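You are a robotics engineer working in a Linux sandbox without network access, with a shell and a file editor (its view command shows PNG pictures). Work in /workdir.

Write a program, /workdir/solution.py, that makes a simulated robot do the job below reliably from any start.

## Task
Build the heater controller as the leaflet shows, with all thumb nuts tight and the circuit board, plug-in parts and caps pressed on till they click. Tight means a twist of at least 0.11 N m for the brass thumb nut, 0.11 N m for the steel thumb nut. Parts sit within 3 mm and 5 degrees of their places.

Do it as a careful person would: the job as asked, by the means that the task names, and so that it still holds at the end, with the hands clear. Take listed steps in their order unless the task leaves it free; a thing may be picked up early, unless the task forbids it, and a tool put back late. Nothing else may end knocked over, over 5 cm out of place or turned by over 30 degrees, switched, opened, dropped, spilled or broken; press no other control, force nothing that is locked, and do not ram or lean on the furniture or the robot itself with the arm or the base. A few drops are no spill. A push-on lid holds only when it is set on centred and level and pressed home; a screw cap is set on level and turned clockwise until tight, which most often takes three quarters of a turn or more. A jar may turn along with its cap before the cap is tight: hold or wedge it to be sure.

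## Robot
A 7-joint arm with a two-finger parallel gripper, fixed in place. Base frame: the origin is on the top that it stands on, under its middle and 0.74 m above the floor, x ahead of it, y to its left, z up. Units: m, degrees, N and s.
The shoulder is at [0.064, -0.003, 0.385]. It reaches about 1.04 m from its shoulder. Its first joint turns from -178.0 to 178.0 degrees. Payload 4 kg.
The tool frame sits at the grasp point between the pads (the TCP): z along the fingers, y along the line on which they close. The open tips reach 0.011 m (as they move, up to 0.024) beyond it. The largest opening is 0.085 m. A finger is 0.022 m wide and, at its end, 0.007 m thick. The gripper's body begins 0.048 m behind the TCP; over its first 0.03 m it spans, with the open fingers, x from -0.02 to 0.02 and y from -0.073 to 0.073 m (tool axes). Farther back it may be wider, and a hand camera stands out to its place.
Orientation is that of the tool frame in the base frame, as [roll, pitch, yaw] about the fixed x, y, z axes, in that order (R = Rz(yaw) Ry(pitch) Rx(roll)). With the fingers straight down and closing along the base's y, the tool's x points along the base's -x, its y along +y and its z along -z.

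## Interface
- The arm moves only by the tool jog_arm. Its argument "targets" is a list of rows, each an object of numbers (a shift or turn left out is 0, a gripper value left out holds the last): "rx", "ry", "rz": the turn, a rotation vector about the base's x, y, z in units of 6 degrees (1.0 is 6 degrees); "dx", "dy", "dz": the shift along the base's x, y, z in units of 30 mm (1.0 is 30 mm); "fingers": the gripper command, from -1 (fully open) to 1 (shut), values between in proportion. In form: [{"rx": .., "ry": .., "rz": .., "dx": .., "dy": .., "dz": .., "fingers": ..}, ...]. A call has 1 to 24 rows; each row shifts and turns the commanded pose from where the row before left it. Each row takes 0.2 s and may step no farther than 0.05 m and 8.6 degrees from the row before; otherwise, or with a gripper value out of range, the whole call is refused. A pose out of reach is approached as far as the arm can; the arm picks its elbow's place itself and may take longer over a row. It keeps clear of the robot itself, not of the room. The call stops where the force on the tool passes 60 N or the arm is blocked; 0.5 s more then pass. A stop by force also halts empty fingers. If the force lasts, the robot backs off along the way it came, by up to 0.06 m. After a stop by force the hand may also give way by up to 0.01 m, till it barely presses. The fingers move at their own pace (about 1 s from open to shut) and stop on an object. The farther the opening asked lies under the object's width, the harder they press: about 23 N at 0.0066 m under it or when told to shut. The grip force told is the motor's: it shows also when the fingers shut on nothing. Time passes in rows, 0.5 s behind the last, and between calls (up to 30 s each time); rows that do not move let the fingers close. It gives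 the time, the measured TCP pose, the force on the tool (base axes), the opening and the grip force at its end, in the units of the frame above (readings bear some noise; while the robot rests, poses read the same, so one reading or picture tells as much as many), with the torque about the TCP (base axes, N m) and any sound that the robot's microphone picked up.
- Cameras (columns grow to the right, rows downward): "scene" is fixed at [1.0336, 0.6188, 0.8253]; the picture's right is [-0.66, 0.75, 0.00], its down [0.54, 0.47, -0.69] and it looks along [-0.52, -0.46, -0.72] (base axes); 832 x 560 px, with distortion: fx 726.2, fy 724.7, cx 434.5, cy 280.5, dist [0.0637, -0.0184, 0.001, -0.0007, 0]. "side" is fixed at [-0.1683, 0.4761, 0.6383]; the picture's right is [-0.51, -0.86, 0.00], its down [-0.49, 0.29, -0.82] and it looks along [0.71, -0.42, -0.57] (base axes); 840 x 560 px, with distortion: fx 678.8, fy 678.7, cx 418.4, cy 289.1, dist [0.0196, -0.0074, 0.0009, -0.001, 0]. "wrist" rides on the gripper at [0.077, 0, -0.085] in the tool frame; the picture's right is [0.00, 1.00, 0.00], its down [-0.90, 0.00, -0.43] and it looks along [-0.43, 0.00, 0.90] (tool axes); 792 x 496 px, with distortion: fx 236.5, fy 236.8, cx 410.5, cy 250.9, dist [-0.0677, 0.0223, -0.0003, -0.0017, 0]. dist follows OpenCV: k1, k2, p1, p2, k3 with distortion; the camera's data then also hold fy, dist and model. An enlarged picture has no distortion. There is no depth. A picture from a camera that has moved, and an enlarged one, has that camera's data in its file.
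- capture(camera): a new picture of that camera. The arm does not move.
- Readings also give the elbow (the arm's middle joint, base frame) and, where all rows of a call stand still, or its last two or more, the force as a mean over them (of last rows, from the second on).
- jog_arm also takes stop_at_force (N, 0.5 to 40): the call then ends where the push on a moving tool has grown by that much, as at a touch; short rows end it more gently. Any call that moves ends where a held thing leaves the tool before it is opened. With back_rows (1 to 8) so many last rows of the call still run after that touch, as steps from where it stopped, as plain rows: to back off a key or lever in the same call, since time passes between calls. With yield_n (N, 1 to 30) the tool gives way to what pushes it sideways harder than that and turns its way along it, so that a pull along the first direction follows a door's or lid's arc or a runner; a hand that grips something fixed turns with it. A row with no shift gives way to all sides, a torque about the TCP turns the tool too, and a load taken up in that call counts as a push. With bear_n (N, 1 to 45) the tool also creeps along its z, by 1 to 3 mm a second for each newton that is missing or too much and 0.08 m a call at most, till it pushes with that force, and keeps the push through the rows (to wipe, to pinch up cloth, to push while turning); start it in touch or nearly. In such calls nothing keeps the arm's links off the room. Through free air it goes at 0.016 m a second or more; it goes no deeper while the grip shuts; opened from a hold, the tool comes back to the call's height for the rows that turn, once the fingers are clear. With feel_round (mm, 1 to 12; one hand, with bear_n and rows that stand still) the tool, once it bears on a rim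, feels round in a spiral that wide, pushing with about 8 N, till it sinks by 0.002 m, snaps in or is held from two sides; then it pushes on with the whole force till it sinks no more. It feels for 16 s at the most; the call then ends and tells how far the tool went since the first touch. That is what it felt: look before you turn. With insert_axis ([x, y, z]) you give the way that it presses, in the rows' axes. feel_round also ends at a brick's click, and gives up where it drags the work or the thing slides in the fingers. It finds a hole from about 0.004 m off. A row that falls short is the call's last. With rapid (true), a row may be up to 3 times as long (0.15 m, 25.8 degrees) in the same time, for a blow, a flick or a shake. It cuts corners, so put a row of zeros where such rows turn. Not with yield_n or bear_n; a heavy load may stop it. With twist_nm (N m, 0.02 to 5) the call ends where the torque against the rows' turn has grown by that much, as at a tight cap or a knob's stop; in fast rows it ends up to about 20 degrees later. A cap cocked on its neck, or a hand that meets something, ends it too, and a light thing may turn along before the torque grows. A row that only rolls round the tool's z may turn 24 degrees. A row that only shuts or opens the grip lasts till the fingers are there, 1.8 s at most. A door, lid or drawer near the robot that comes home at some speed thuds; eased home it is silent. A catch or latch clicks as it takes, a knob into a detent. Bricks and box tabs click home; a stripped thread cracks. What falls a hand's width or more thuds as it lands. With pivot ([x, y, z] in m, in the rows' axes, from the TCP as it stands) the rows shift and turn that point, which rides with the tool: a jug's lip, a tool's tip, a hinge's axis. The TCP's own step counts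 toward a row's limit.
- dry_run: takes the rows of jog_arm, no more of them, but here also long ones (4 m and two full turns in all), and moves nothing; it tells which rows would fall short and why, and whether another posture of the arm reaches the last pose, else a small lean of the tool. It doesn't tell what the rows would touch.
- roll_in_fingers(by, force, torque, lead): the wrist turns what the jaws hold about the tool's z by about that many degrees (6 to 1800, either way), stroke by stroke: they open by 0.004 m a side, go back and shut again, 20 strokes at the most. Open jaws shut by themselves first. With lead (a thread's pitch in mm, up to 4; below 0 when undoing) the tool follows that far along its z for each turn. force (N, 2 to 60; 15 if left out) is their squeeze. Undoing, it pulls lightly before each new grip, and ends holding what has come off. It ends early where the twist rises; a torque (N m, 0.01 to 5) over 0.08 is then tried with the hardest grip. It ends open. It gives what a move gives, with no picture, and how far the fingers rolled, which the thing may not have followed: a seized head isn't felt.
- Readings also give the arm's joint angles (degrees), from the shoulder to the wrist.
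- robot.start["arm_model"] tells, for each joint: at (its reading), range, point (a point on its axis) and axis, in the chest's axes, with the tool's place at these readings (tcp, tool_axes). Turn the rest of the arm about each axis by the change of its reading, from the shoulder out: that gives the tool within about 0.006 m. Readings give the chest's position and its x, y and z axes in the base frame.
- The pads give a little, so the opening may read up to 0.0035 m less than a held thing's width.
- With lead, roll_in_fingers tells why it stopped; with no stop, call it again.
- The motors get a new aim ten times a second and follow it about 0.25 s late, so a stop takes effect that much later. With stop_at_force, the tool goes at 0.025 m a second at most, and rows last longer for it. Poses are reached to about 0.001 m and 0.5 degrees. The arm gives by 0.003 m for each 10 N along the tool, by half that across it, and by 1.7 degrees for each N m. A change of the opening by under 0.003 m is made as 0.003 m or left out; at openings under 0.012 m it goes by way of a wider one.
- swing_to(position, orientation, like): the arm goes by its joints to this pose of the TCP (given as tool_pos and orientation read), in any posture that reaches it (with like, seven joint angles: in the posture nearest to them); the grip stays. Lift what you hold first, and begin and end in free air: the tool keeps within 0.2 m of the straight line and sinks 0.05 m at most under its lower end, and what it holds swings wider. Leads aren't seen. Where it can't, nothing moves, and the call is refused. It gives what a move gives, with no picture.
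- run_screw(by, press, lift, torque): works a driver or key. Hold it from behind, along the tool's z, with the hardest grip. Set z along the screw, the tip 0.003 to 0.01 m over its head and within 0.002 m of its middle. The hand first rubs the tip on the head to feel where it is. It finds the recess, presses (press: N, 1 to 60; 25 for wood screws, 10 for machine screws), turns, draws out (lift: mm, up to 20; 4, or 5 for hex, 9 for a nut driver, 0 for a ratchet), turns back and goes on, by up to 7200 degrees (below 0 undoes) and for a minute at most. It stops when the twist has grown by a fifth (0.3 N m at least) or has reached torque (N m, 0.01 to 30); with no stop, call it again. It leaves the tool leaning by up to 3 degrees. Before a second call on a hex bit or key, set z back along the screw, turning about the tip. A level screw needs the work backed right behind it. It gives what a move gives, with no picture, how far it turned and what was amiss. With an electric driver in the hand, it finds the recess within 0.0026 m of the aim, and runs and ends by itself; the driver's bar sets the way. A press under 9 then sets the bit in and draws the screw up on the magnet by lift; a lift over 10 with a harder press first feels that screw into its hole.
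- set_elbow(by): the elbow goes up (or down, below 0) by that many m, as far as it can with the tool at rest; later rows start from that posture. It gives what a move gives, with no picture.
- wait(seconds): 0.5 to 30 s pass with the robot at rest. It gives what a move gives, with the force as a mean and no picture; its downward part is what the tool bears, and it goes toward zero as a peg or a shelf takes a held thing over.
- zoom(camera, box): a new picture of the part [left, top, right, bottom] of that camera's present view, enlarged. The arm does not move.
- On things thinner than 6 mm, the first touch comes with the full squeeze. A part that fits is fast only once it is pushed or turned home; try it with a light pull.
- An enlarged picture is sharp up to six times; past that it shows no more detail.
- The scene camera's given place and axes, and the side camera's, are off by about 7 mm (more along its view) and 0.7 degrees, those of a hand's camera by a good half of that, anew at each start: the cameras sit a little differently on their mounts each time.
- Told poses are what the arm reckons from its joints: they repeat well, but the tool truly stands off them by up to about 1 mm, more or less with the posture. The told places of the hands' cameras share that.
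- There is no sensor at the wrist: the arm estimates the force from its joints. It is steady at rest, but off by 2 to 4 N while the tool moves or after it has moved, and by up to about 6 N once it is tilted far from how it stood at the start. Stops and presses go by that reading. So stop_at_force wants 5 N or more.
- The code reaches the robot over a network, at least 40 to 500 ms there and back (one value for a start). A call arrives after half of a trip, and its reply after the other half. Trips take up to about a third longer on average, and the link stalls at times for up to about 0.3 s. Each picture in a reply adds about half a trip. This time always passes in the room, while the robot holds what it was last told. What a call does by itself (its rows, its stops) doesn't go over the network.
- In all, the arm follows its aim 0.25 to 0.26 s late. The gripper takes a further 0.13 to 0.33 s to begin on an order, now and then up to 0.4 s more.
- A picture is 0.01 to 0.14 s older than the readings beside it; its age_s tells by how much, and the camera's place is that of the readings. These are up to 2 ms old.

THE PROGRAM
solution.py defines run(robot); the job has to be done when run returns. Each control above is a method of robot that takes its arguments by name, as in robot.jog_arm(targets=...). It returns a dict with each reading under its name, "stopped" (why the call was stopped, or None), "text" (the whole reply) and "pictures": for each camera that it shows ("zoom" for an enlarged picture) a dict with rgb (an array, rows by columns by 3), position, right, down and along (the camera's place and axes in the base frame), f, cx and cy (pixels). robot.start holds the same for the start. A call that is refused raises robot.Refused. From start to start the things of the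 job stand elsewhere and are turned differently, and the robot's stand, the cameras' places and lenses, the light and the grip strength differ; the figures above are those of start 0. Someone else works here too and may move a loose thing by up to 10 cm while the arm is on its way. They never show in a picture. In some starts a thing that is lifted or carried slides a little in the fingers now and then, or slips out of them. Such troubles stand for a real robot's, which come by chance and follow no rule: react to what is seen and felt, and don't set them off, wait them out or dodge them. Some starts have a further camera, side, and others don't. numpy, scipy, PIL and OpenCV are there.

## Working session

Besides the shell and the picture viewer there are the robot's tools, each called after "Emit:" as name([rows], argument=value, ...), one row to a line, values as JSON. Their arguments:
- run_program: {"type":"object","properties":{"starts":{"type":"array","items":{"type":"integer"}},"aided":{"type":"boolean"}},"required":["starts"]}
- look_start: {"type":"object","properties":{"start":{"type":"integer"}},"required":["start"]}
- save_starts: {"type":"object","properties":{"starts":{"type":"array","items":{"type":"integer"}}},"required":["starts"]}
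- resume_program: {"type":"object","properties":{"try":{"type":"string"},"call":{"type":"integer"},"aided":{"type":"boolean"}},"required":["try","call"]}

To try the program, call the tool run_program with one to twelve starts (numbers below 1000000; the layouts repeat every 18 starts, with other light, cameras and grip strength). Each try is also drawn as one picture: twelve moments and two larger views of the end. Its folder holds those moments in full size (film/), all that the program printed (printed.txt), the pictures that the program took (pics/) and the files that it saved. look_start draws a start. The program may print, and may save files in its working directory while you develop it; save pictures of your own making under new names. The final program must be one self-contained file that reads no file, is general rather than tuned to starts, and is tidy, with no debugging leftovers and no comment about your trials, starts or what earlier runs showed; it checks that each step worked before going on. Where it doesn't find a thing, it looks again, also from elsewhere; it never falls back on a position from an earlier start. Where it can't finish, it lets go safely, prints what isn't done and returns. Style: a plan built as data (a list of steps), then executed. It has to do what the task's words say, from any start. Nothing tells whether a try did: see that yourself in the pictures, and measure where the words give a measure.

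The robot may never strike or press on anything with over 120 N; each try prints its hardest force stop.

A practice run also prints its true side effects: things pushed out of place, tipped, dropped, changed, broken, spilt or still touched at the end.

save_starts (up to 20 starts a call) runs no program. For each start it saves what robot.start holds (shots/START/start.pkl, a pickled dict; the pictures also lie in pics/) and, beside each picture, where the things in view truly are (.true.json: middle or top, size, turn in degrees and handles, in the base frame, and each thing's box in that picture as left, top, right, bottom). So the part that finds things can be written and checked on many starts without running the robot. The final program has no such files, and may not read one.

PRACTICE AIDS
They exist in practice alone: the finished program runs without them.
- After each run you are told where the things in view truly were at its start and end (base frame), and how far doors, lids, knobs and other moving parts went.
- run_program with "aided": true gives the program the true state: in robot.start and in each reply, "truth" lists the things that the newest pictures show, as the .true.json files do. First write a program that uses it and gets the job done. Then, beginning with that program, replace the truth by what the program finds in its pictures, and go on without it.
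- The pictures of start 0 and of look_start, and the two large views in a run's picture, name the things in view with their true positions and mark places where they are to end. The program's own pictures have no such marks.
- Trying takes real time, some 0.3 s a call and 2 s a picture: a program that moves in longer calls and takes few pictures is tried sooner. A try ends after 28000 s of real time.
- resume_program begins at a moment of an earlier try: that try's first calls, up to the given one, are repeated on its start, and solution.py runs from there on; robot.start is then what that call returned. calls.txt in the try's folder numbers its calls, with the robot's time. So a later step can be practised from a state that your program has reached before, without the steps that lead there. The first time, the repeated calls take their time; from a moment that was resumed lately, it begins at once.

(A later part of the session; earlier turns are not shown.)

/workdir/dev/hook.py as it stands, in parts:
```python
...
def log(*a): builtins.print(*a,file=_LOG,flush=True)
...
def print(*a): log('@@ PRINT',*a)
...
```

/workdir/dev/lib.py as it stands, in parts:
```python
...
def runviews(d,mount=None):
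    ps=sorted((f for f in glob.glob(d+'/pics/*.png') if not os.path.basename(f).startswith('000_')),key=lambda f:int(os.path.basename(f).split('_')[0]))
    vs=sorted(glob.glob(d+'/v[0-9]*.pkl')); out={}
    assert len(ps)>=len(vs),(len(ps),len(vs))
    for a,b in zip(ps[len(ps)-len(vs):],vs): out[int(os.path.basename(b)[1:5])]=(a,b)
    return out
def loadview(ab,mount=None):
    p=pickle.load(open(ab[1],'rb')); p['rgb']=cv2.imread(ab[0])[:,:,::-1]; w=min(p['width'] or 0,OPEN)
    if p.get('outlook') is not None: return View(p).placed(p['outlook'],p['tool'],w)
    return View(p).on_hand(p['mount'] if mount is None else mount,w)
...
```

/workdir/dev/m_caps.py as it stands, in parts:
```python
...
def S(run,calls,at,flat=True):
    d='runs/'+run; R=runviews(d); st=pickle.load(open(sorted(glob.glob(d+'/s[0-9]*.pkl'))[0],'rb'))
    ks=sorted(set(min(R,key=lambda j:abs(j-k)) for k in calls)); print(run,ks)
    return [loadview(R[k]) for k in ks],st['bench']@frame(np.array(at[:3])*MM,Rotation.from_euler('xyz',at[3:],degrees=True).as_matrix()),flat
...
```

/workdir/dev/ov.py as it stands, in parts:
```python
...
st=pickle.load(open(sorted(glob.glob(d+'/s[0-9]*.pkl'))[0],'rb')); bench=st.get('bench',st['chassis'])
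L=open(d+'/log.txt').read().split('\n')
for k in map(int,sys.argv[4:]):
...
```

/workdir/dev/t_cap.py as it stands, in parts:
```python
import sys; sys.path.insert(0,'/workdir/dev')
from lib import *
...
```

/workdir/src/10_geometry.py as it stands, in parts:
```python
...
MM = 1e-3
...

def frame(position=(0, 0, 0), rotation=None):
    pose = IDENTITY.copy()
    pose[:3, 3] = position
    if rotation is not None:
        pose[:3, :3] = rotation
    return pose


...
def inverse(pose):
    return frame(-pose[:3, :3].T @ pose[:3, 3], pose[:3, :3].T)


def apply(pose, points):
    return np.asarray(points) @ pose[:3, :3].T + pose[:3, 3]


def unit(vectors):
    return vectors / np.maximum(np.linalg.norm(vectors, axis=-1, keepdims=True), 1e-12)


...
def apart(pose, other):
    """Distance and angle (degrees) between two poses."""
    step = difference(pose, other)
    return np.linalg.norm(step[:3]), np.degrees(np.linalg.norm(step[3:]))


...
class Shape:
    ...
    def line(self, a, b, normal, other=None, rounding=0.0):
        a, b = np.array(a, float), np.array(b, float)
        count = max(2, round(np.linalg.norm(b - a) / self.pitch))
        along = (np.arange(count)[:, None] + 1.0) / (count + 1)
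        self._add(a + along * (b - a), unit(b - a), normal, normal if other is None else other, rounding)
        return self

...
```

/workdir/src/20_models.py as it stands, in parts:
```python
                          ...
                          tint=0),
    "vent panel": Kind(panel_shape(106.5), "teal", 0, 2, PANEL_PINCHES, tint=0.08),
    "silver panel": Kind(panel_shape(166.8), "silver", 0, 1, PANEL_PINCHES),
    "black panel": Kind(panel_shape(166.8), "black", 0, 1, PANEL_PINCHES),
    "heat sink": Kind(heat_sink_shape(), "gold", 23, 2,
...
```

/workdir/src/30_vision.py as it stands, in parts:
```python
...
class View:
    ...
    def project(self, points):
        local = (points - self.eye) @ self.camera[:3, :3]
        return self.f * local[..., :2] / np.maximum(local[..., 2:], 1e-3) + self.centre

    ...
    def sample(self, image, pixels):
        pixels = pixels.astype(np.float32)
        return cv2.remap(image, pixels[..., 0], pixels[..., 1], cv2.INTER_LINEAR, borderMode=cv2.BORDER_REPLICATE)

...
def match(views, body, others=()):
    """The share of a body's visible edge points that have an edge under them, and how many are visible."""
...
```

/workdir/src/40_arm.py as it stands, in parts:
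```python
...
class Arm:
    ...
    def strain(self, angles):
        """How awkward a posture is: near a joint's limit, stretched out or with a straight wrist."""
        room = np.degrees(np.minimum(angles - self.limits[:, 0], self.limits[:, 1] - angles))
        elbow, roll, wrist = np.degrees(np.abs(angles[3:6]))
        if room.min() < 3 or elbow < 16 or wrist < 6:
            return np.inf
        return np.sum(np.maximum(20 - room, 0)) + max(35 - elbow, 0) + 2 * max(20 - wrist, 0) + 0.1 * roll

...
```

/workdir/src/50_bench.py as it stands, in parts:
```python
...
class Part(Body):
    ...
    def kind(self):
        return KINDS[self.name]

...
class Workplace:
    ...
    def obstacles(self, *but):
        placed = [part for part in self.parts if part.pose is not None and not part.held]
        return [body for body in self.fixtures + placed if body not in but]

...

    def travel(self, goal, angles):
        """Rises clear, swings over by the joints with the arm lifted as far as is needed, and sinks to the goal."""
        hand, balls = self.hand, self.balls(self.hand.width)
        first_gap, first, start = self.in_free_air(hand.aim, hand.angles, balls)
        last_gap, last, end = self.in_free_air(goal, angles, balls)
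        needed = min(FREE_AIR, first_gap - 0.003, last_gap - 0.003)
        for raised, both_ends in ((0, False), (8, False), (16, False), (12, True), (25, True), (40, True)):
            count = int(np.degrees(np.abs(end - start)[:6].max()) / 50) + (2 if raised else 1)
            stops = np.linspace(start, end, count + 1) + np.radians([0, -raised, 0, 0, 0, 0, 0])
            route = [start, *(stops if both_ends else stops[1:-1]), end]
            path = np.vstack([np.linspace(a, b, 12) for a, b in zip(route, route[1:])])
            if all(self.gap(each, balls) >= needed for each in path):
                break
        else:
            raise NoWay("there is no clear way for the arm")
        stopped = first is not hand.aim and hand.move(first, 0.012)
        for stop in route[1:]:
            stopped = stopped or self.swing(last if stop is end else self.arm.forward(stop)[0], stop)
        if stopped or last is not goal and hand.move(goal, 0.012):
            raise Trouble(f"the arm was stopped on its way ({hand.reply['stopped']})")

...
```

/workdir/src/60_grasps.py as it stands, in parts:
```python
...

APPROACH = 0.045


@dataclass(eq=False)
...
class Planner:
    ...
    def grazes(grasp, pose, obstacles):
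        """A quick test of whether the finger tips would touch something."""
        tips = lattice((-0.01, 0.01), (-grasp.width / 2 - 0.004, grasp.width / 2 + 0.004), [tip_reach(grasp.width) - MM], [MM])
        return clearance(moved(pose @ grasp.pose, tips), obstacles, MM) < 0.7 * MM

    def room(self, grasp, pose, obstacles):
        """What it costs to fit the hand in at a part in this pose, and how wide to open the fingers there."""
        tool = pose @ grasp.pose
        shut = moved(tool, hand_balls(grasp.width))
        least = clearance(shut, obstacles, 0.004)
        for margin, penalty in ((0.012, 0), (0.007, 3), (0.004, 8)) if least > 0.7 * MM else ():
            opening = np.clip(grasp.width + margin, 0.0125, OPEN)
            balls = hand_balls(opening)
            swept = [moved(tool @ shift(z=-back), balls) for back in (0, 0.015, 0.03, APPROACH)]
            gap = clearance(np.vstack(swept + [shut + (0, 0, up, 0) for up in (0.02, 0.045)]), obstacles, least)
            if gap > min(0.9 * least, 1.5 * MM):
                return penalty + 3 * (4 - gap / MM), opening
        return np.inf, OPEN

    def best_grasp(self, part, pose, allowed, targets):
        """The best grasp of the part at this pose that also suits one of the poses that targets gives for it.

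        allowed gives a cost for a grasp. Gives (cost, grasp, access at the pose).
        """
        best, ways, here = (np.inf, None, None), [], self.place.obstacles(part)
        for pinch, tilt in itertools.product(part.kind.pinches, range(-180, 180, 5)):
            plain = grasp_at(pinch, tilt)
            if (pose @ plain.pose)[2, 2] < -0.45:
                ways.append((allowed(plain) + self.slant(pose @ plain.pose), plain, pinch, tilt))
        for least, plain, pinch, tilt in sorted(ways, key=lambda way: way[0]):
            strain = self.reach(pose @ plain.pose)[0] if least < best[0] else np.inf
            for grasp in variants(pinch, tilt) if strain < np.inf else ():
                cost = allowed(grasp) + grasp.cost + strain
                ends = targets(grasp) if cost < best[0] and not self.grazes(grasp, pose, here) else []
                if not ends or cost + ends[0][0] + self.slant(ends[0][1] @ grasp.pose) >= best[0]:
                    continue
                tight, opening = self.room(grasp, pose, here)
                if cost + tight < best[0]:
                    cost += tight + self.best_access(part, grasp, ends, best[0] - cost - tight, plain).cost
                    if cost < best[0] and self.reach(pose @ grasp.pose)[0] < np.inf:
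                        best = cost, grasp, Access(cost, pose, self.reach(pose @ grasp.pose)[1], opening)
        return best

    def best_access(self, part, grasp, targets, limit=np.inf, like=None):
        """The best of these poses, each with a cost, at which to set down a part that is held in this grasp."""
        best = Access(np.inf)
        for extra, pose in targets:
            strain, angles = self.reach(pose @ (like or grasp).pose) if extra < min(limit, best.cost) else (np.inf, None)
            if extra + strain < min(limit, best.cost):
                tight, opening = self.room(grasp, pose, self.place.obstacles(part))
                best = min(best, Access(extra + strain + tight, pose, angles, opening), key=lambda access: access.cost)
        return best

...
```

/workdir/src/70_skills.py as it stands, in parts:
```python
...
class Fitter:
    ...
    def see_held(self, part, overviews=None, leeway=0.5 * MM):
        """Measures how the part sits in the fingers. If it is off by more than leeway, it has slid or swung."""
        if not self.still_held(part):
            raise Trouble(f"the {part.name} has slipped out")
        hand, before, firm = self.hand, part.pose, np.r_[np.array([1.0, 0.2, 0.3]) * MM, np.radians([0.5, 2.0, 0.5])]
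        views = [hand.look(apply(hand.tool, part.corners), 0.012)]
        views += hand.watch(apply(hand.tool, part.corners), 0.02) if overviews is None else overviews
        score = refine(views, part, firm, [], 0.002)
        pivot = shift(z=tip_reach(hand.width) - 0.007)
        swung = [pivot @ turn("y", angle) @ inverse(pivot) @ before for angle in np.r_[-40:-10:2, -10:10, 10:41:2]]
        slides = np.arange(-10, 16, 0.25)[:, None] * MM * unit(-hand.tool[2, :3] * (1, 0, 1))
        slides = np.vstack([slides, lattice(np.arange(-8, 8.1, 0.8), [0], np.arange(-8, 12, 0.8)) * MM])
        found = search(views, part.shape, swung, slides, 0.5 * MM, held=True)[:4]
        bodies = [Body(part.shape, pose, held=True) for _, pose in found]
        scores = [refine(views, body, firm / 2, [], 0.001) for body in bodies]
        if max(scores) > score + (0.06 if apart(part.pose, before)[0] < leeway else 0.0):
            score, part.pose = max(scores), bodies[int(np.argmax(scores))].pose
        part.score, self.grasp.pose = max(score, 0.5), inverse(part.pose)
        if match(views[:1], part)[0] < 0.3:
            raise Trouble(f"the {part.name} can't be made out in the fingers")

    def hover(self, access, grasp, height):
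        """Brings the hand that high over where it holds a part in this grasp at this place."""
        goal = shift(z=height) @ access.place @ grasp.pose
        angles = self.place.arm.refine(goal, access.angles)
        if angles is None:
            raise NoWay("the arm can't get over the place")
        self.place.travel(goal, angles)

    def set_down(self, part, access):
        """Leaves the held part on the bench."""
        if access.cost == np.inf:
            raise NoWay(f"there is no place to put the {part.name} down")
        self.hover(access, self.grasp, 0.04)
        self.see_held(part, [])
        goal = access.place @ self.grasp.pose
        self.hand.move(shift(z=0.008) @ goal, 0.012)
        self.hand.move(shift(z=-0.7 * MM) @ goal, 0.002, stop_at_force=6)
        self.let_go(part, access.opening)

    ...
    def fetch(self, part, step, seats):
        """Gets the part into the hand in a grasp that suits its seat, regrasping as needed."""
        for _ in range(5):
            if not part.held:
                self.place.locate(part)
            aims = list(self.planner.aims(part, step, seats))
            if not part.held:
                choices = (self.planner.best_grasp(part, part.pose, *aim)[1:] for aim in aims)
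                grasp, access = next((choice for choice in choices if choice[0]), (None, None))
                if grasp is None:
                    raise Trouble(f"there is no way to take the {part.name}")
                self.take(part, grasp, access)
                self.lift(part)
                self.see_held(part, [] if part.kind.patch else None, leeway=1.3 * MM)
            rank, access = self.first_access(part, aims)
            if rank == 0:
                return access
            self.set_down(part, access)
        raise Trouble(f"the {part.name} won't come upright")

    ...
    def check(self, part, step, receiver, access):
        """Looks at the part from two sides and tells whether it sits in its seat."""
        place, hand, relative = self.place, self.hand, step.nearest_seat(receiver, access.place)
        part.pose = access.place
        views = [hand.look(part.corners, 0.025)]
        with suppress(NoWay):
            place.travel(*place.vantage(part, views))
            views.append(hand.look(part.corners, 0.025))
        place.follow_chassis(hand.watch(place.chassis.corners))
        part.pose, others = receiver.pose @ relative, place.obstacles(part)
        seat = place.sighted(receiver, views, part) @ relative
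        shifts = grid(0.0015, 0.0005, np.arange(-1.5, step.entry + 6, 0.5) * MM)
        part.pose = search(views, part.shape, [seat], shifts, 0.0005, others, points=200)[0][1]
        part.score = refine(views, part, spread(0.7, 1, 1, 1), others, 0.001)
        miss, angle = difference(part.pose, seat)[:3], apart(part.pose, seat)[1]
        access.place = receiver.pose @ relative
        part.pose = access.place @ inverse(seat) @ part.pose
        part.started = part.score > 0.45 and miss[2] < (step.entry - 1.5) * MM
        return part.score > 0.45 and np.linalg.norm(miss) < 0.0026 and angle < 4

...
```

View /tmp/o.png

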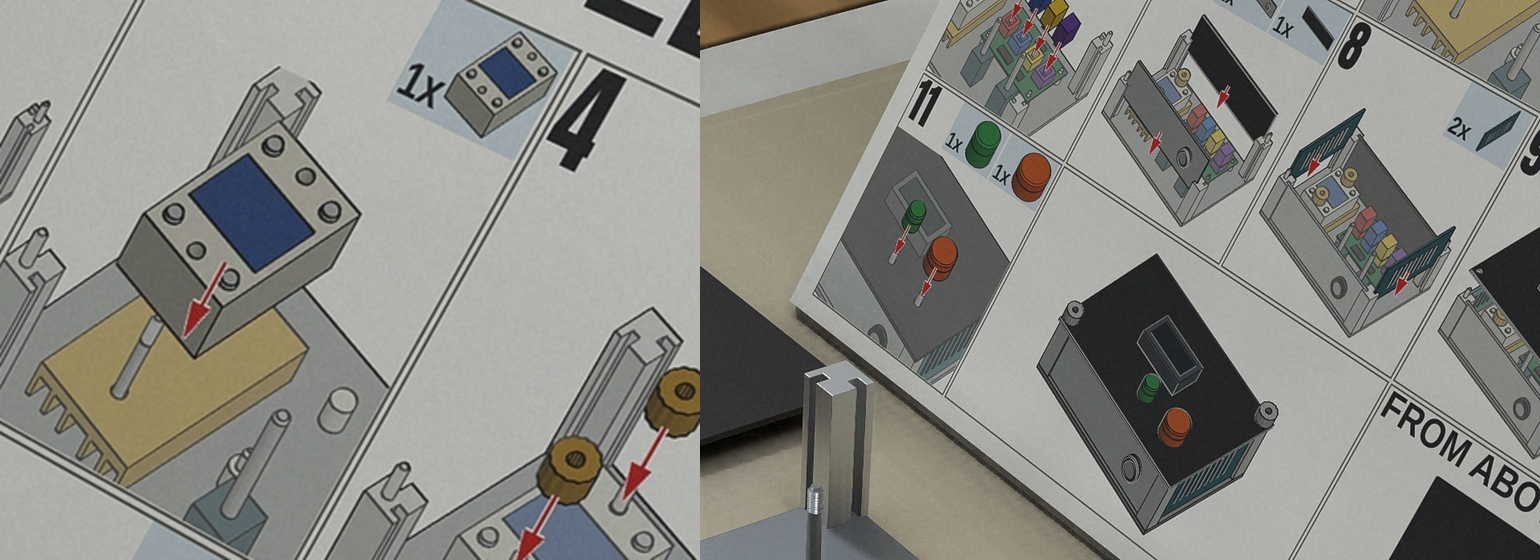

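```bash
cd /workdir; cat > /tmp/rect.py <<'E'
import sys; sys.path.insert(0,'/workdir/dev')
from lib import *
import re,warnings; warnings.simplefilter('ignore')
def P(s):
    a=[float(x) for x in s.replace('|',' ').split()]; return frame(np.array(a[:3])*MM,Rotation.from_euler('xyz',a[3:],degrees=True).as_matrix())
C={}
for d in sorted(glob.glob('runs/017_start*')):
    R=runviews(d); bench=pickle.load(open(sorted(glob.glob(d+'/s[0-9]*.pkl'))[0],'rb'))['bench']; z=[]
    for l in open(d+'/log.txt'):
        m=re.match(r'#(\d+) zoom wrist',l)
        if m: z.append(int(m.group(1)))
        m=re.match(r'== (inspect|check) (\w+ panel) \d+s True.*?\[(.*?)\]',l)
        if m:
            p=bench@P(m.group(3))
            for k in z[-2:]:
                q=pickle.load(open(R[k][1],'rb')); e=unit(apply(inverse(p),q['position'])-[0,0,0.025])
                C.setdefault((m.group(2),e[1]>0),[]).append((abs(e[1]),R[k],p))
out=[]
for (n,s),k,off in ((('silver panel',True),0,1.43),(('silver panel',True),1,6.3),(('black panel',False),0,1.43),(('black panel',False),1,5.3),(('vent panel',True),0,1.43),(('vent panel',False),0,1.43)):
    c,r,p=sorted(C[n,s],key=lambda x:-x[0])[k]; v=loadview(r); print(n,s,round(c,2),r[0])
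    X,Z=np.meshgrid(np.arange(-90,90,0.25),np.arange(55,-5,-0.25)); im=v.sample(v.rgb,v.project(apply(p,np.dstack([X,X*0+(off if s else -off),Z])*MM)))[:,:,::-1].copy()
    if 'black' in n: im=np.uint8(np.clip(im*2.5,0,255))
    for x in range(-80,81,10): cv2.line(im,((x+90)*4,0),((x+90)*4,10 if x else 20),(0,0,255),1)
    for zz in range(0,51,10): cv2.line(im,(0,(55-zz)*4),(12,(55-zz)*4),(0,0,255),1)
    out.append(im)
cv2.imwrite('/tmp/o.png',np.vstack([np.hstack(out[i:i+2]) for i in (0,2,4)]))
E
python3 /tmp/rect.py
```

```text
silver panel True 0.62 runs/017_start16/pics/677_zoom.png
silver panel True 0.62 runs/017_start10/pics/699_zoom.png
black panel False 0.42 runs/017_start12/pics/743_zoom.png
black panel False 0.41 runs/017_start14/pics/801_zoom.png
vent panel True 0.82 runs/017_start10/pics/841_zoom.png
vent panel False 0.63 runs/017_start17/pics/742_zoom.png
```

View /tmp/o.png

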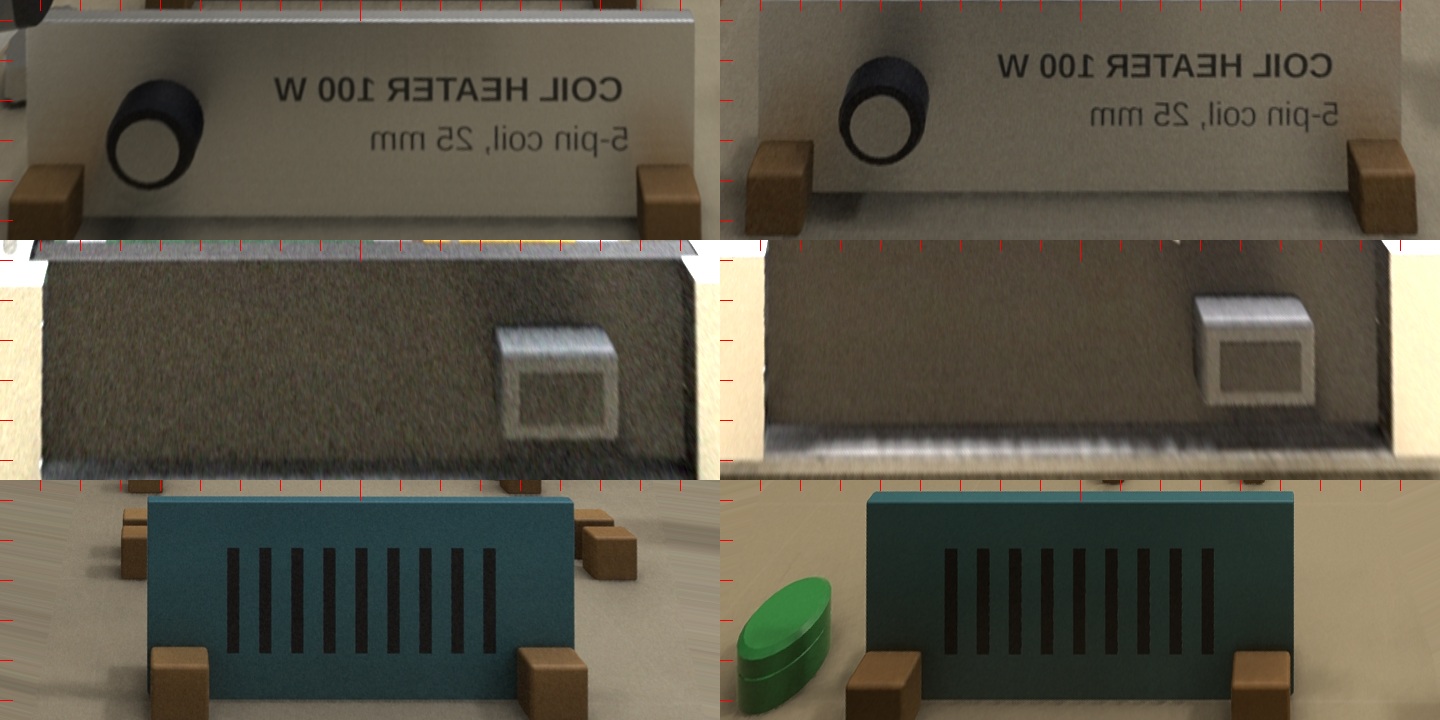

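```bash
cd /workdir; for d in runs/01[67]_start*; do echo -n "${d:5}:$(grep -c 'zoom side' $d/log.txt) "; done; echo; cp -r src /tmp/src_017
python3 - <<'E'
import re
def sub(f,a,b):
    s=open(f).read(); assert s.count(a)==1,(f,a,s.count(a)); open(f,'w').write(s.replace(a,b))
# --- clearance
sub('src/60_grasps.py','''    def room(self, grasp, pose, obstacles):
        """What it costs to fit the hand in at a part in this pose, and how wide to open the fingers there."""
''','''    def room(self, grasp, pose, obstacles, spare):
        """What it costs to fit the hand in at a part in this pose, and how wide to open the fingers there."""
''')
sub('src/60_grasps.py','if least > 0.7 * MM else ():','if least > spare else ():')
sub('src/60_grasps.py','''            if gap > min(0.9 * least, 1.5 * MM):
                return penalty + 3 * (4 - gap / MM), opening''','''            if gap > min(least - 0.15 * MM, 1.5 * MM):
                return penalty + 3 * (4 - gap / MM) + 6 * max(1.5 - gap / MM, 0), opening''')
sub('src/60_grasps.py','self.room(grasp, pose, here)','self.room(grasp, pose, here, SPARE)')
sub('src/60_grasps.py','self.room(grasp, pose, self.place.obstacles(part))','self.room(grasp, pose, self.place.obstacles(part), -SPARE if part.held else SPARE)')
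sub('src/60_grasps.py','obstacles, MM) < 0.7 * MM','obstacles, MM) < SPARE')
sub('src/60_grasps.py','APPROACH = 0.045\n','APPROACH = 0.045\nSPARE = 0.7 * MM            # the least gap that is planned between the hand and other things\n')
# --- held part
sub('src/70_skills.py','''        if max(scores) > score + (0.06 if apart(part.pose, before)[0] < leeway else 0.0):
            score, part.pose = max(scores), bodies[int(np.argmax(scores))].pose
''','''        if max(scores) > score + (0.06 if apart(part.pose, before)[0] < leeway else 0.0):
            score, part.pose = max(scores), bodies[int(np.argmax(scores))].pose
''')
sub('src/70_skills.py','self.see_held(part, [] if part.kind.patch else None, leeway=1.3 * MM)','self.see_held(part, leeway=1.3 * MM)')
sub('src/70_skills.py','''        self.hover(access, self.grasp, 0.04)
        self.see_held(part, [])''','''        self.hover(access, self.grasp, 0.04)
        self.see_held(part)''')
sub('src/70_skills.py','return part.score > 0.45 and np.linalg.norm(miss) < 0.0026 and angle < 4','return part.score > 0.45 and np.hypot(*miss[:2]) < 0.0035 and abs(miss[2]) < 0.002 and angle < 4')
# --- detours
sub('src/50_bench.py','''    def travel(self, goal, angles):
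        """Rises clear, swings over by the joints with the arm lifted as far as is needed, and sinks to the goal."""
''','''    def routes(self, start, end):
        """Ways by the joints from one posture to another: straight, with the arm lifted, and by other detours."""
        def stops(least):
            return np.linspace(start, end, int(np.degrees(np.abs(end - start)[:6].max()) / 50) + least)

        lifted, chance = np.radians([0, -1, 0, 0, 0, 0, 0]), np.random.default_rng(0)
        yield [start, *stops(2)[1:-1], end]
        yield from ([start, *(stops(3)[1:-1] + degrees * lifted), end] for degrees in (8, 16))
        for detour in [degrees * lifted for degrees in (12, 25, 40)] + list(chance.normal(0, 0.25, (80, 7))):
            if all(self.arm.strain(stop) < np.inf for stop in stops(3) + detour):
                yield [start, *(stops(3) + detour), end]

    def travel(self, goal, angles):
        """Rises clear, swings over by the joints along a clear way, and sinks to the goal."""
''')
sub('src/50_bench.py','''        for raised, both_ends in ((0, False), (8, False), (16, False), (12, True), (25, True), (40, True)):
            count = int(np.degrees(np.abs(end - start)[:6].max()) / 50) + (2 if raised else 1)
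            stops = np.linspace(start, end, count + 1) + np.radians([0, -raised, 0, 0, 0, 0, 0])
            route = [start, *(stops if both_ends else stops[1:-1]), end]
''','''        for route in self.routes(start, end):
''')
E
grep -n "strain(stop)" src/50_bench.py
```

```text
016_start0:86 016_start11:64 016_start15:71 016_start2:82 016_start3:73 016_start4:74 016_start5:72 016_start6:91 017_start1:96 017_start10:84 017_start12:63 017_start13:83 017_start14:78 017_start16:72 017_start17:88 017_start7:96 017_start8:56 017_start9:81 
93:            if all(self.arm.strain(stop) < np.inf for stop in stops(3) + detour):
```

```bash
cd /workdir; ls; ls src dev runs | head -120; wc -l src/*; cat build.sh
```

```text
__pycache__
build.sh
dev
pics
runs
shots
solution.py
src
start0
dev:
base.py
base_par.pkl
base_par2.pkl
grid.py
hook.py
kin.py
lg.sh
lib.py
m0.png
m12.png
m6.png
m_base.py
m_base2.py
m_caps.py
m_parts.py
m_small.py
meas.py
mont.py
ob0.png
ob1.png
ob10.png
ob2.png
ob3.png
ob4.png
ob5.png
ob6.png
ob7.png
ob8.png
ob9.png
ocgr0.png
ocgr1.png
ocgr2.png
ocgr3.png
ocgr4.png
ocgr5.png
ocn0.png
ocn1.png
ocn2.png
ocn3.png
ocn4.png
ocn5.png
oco0.png
oco1.png
oco2.png
oco3.png
oco4.png
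of0.png
of1.png
of18_0.png
of2.png
of3.png
of40_0.png
of60_0.png
of85_0.png
og0.png
og1.png
og2.png
og3.png
og4.png
og5.png
oh0.png
oh1.png
oh2.png
ol0.png
ol1.png
ol2.png
ol3.png
op0.png
op1.png
op2.png
op3.png
oq0.png
oq1.png
oq2.png
oq3.png
oq4.png
or0.png
or1.png
or2.png
os0.png
os1.png
os2.png
ov.py
resume.py
show.py
sum.sh
surv0.pkl
surv1.pkl
surv10.pkl
surv11.pkl
surv13.pkl
surv2.pkl
surv3.pkl
surv4.pkl
surv8.pkl
surv9.pkl
t.png
t1.py
t2.png
t_cap.py
t_chassis.py
t_dbg.py
t_find.py
t_held.py
t_plan.py
t_vent.py
tri.py
tri2.py
truth.py
x_a.py
x_b.py
x_caps.py
x_drop.py
x_none.py
x_some.py
x_survey.py
x_sw.py

runs:
   205 src/10_geometry.py
   248 src/20_models.py
   287 src/30_vision.py
   159 src/35_finder.py
   208 src/40_arm.py
   322 src/50_bench.py
   177 src/60_grasps.py
   289 src/70_skills.py
    59 src/80_plan.py
  1954 total
#!/bin/sh
# usage: build.sh [dev script]   (no argument = final file)
cd /workdir
if [ -z "$1" ]; then cat src/*.py > solution.py; else cat src/*.py dev/hook.py "$@" > solution.py; fi
python3 -m py_compile solution.py
```

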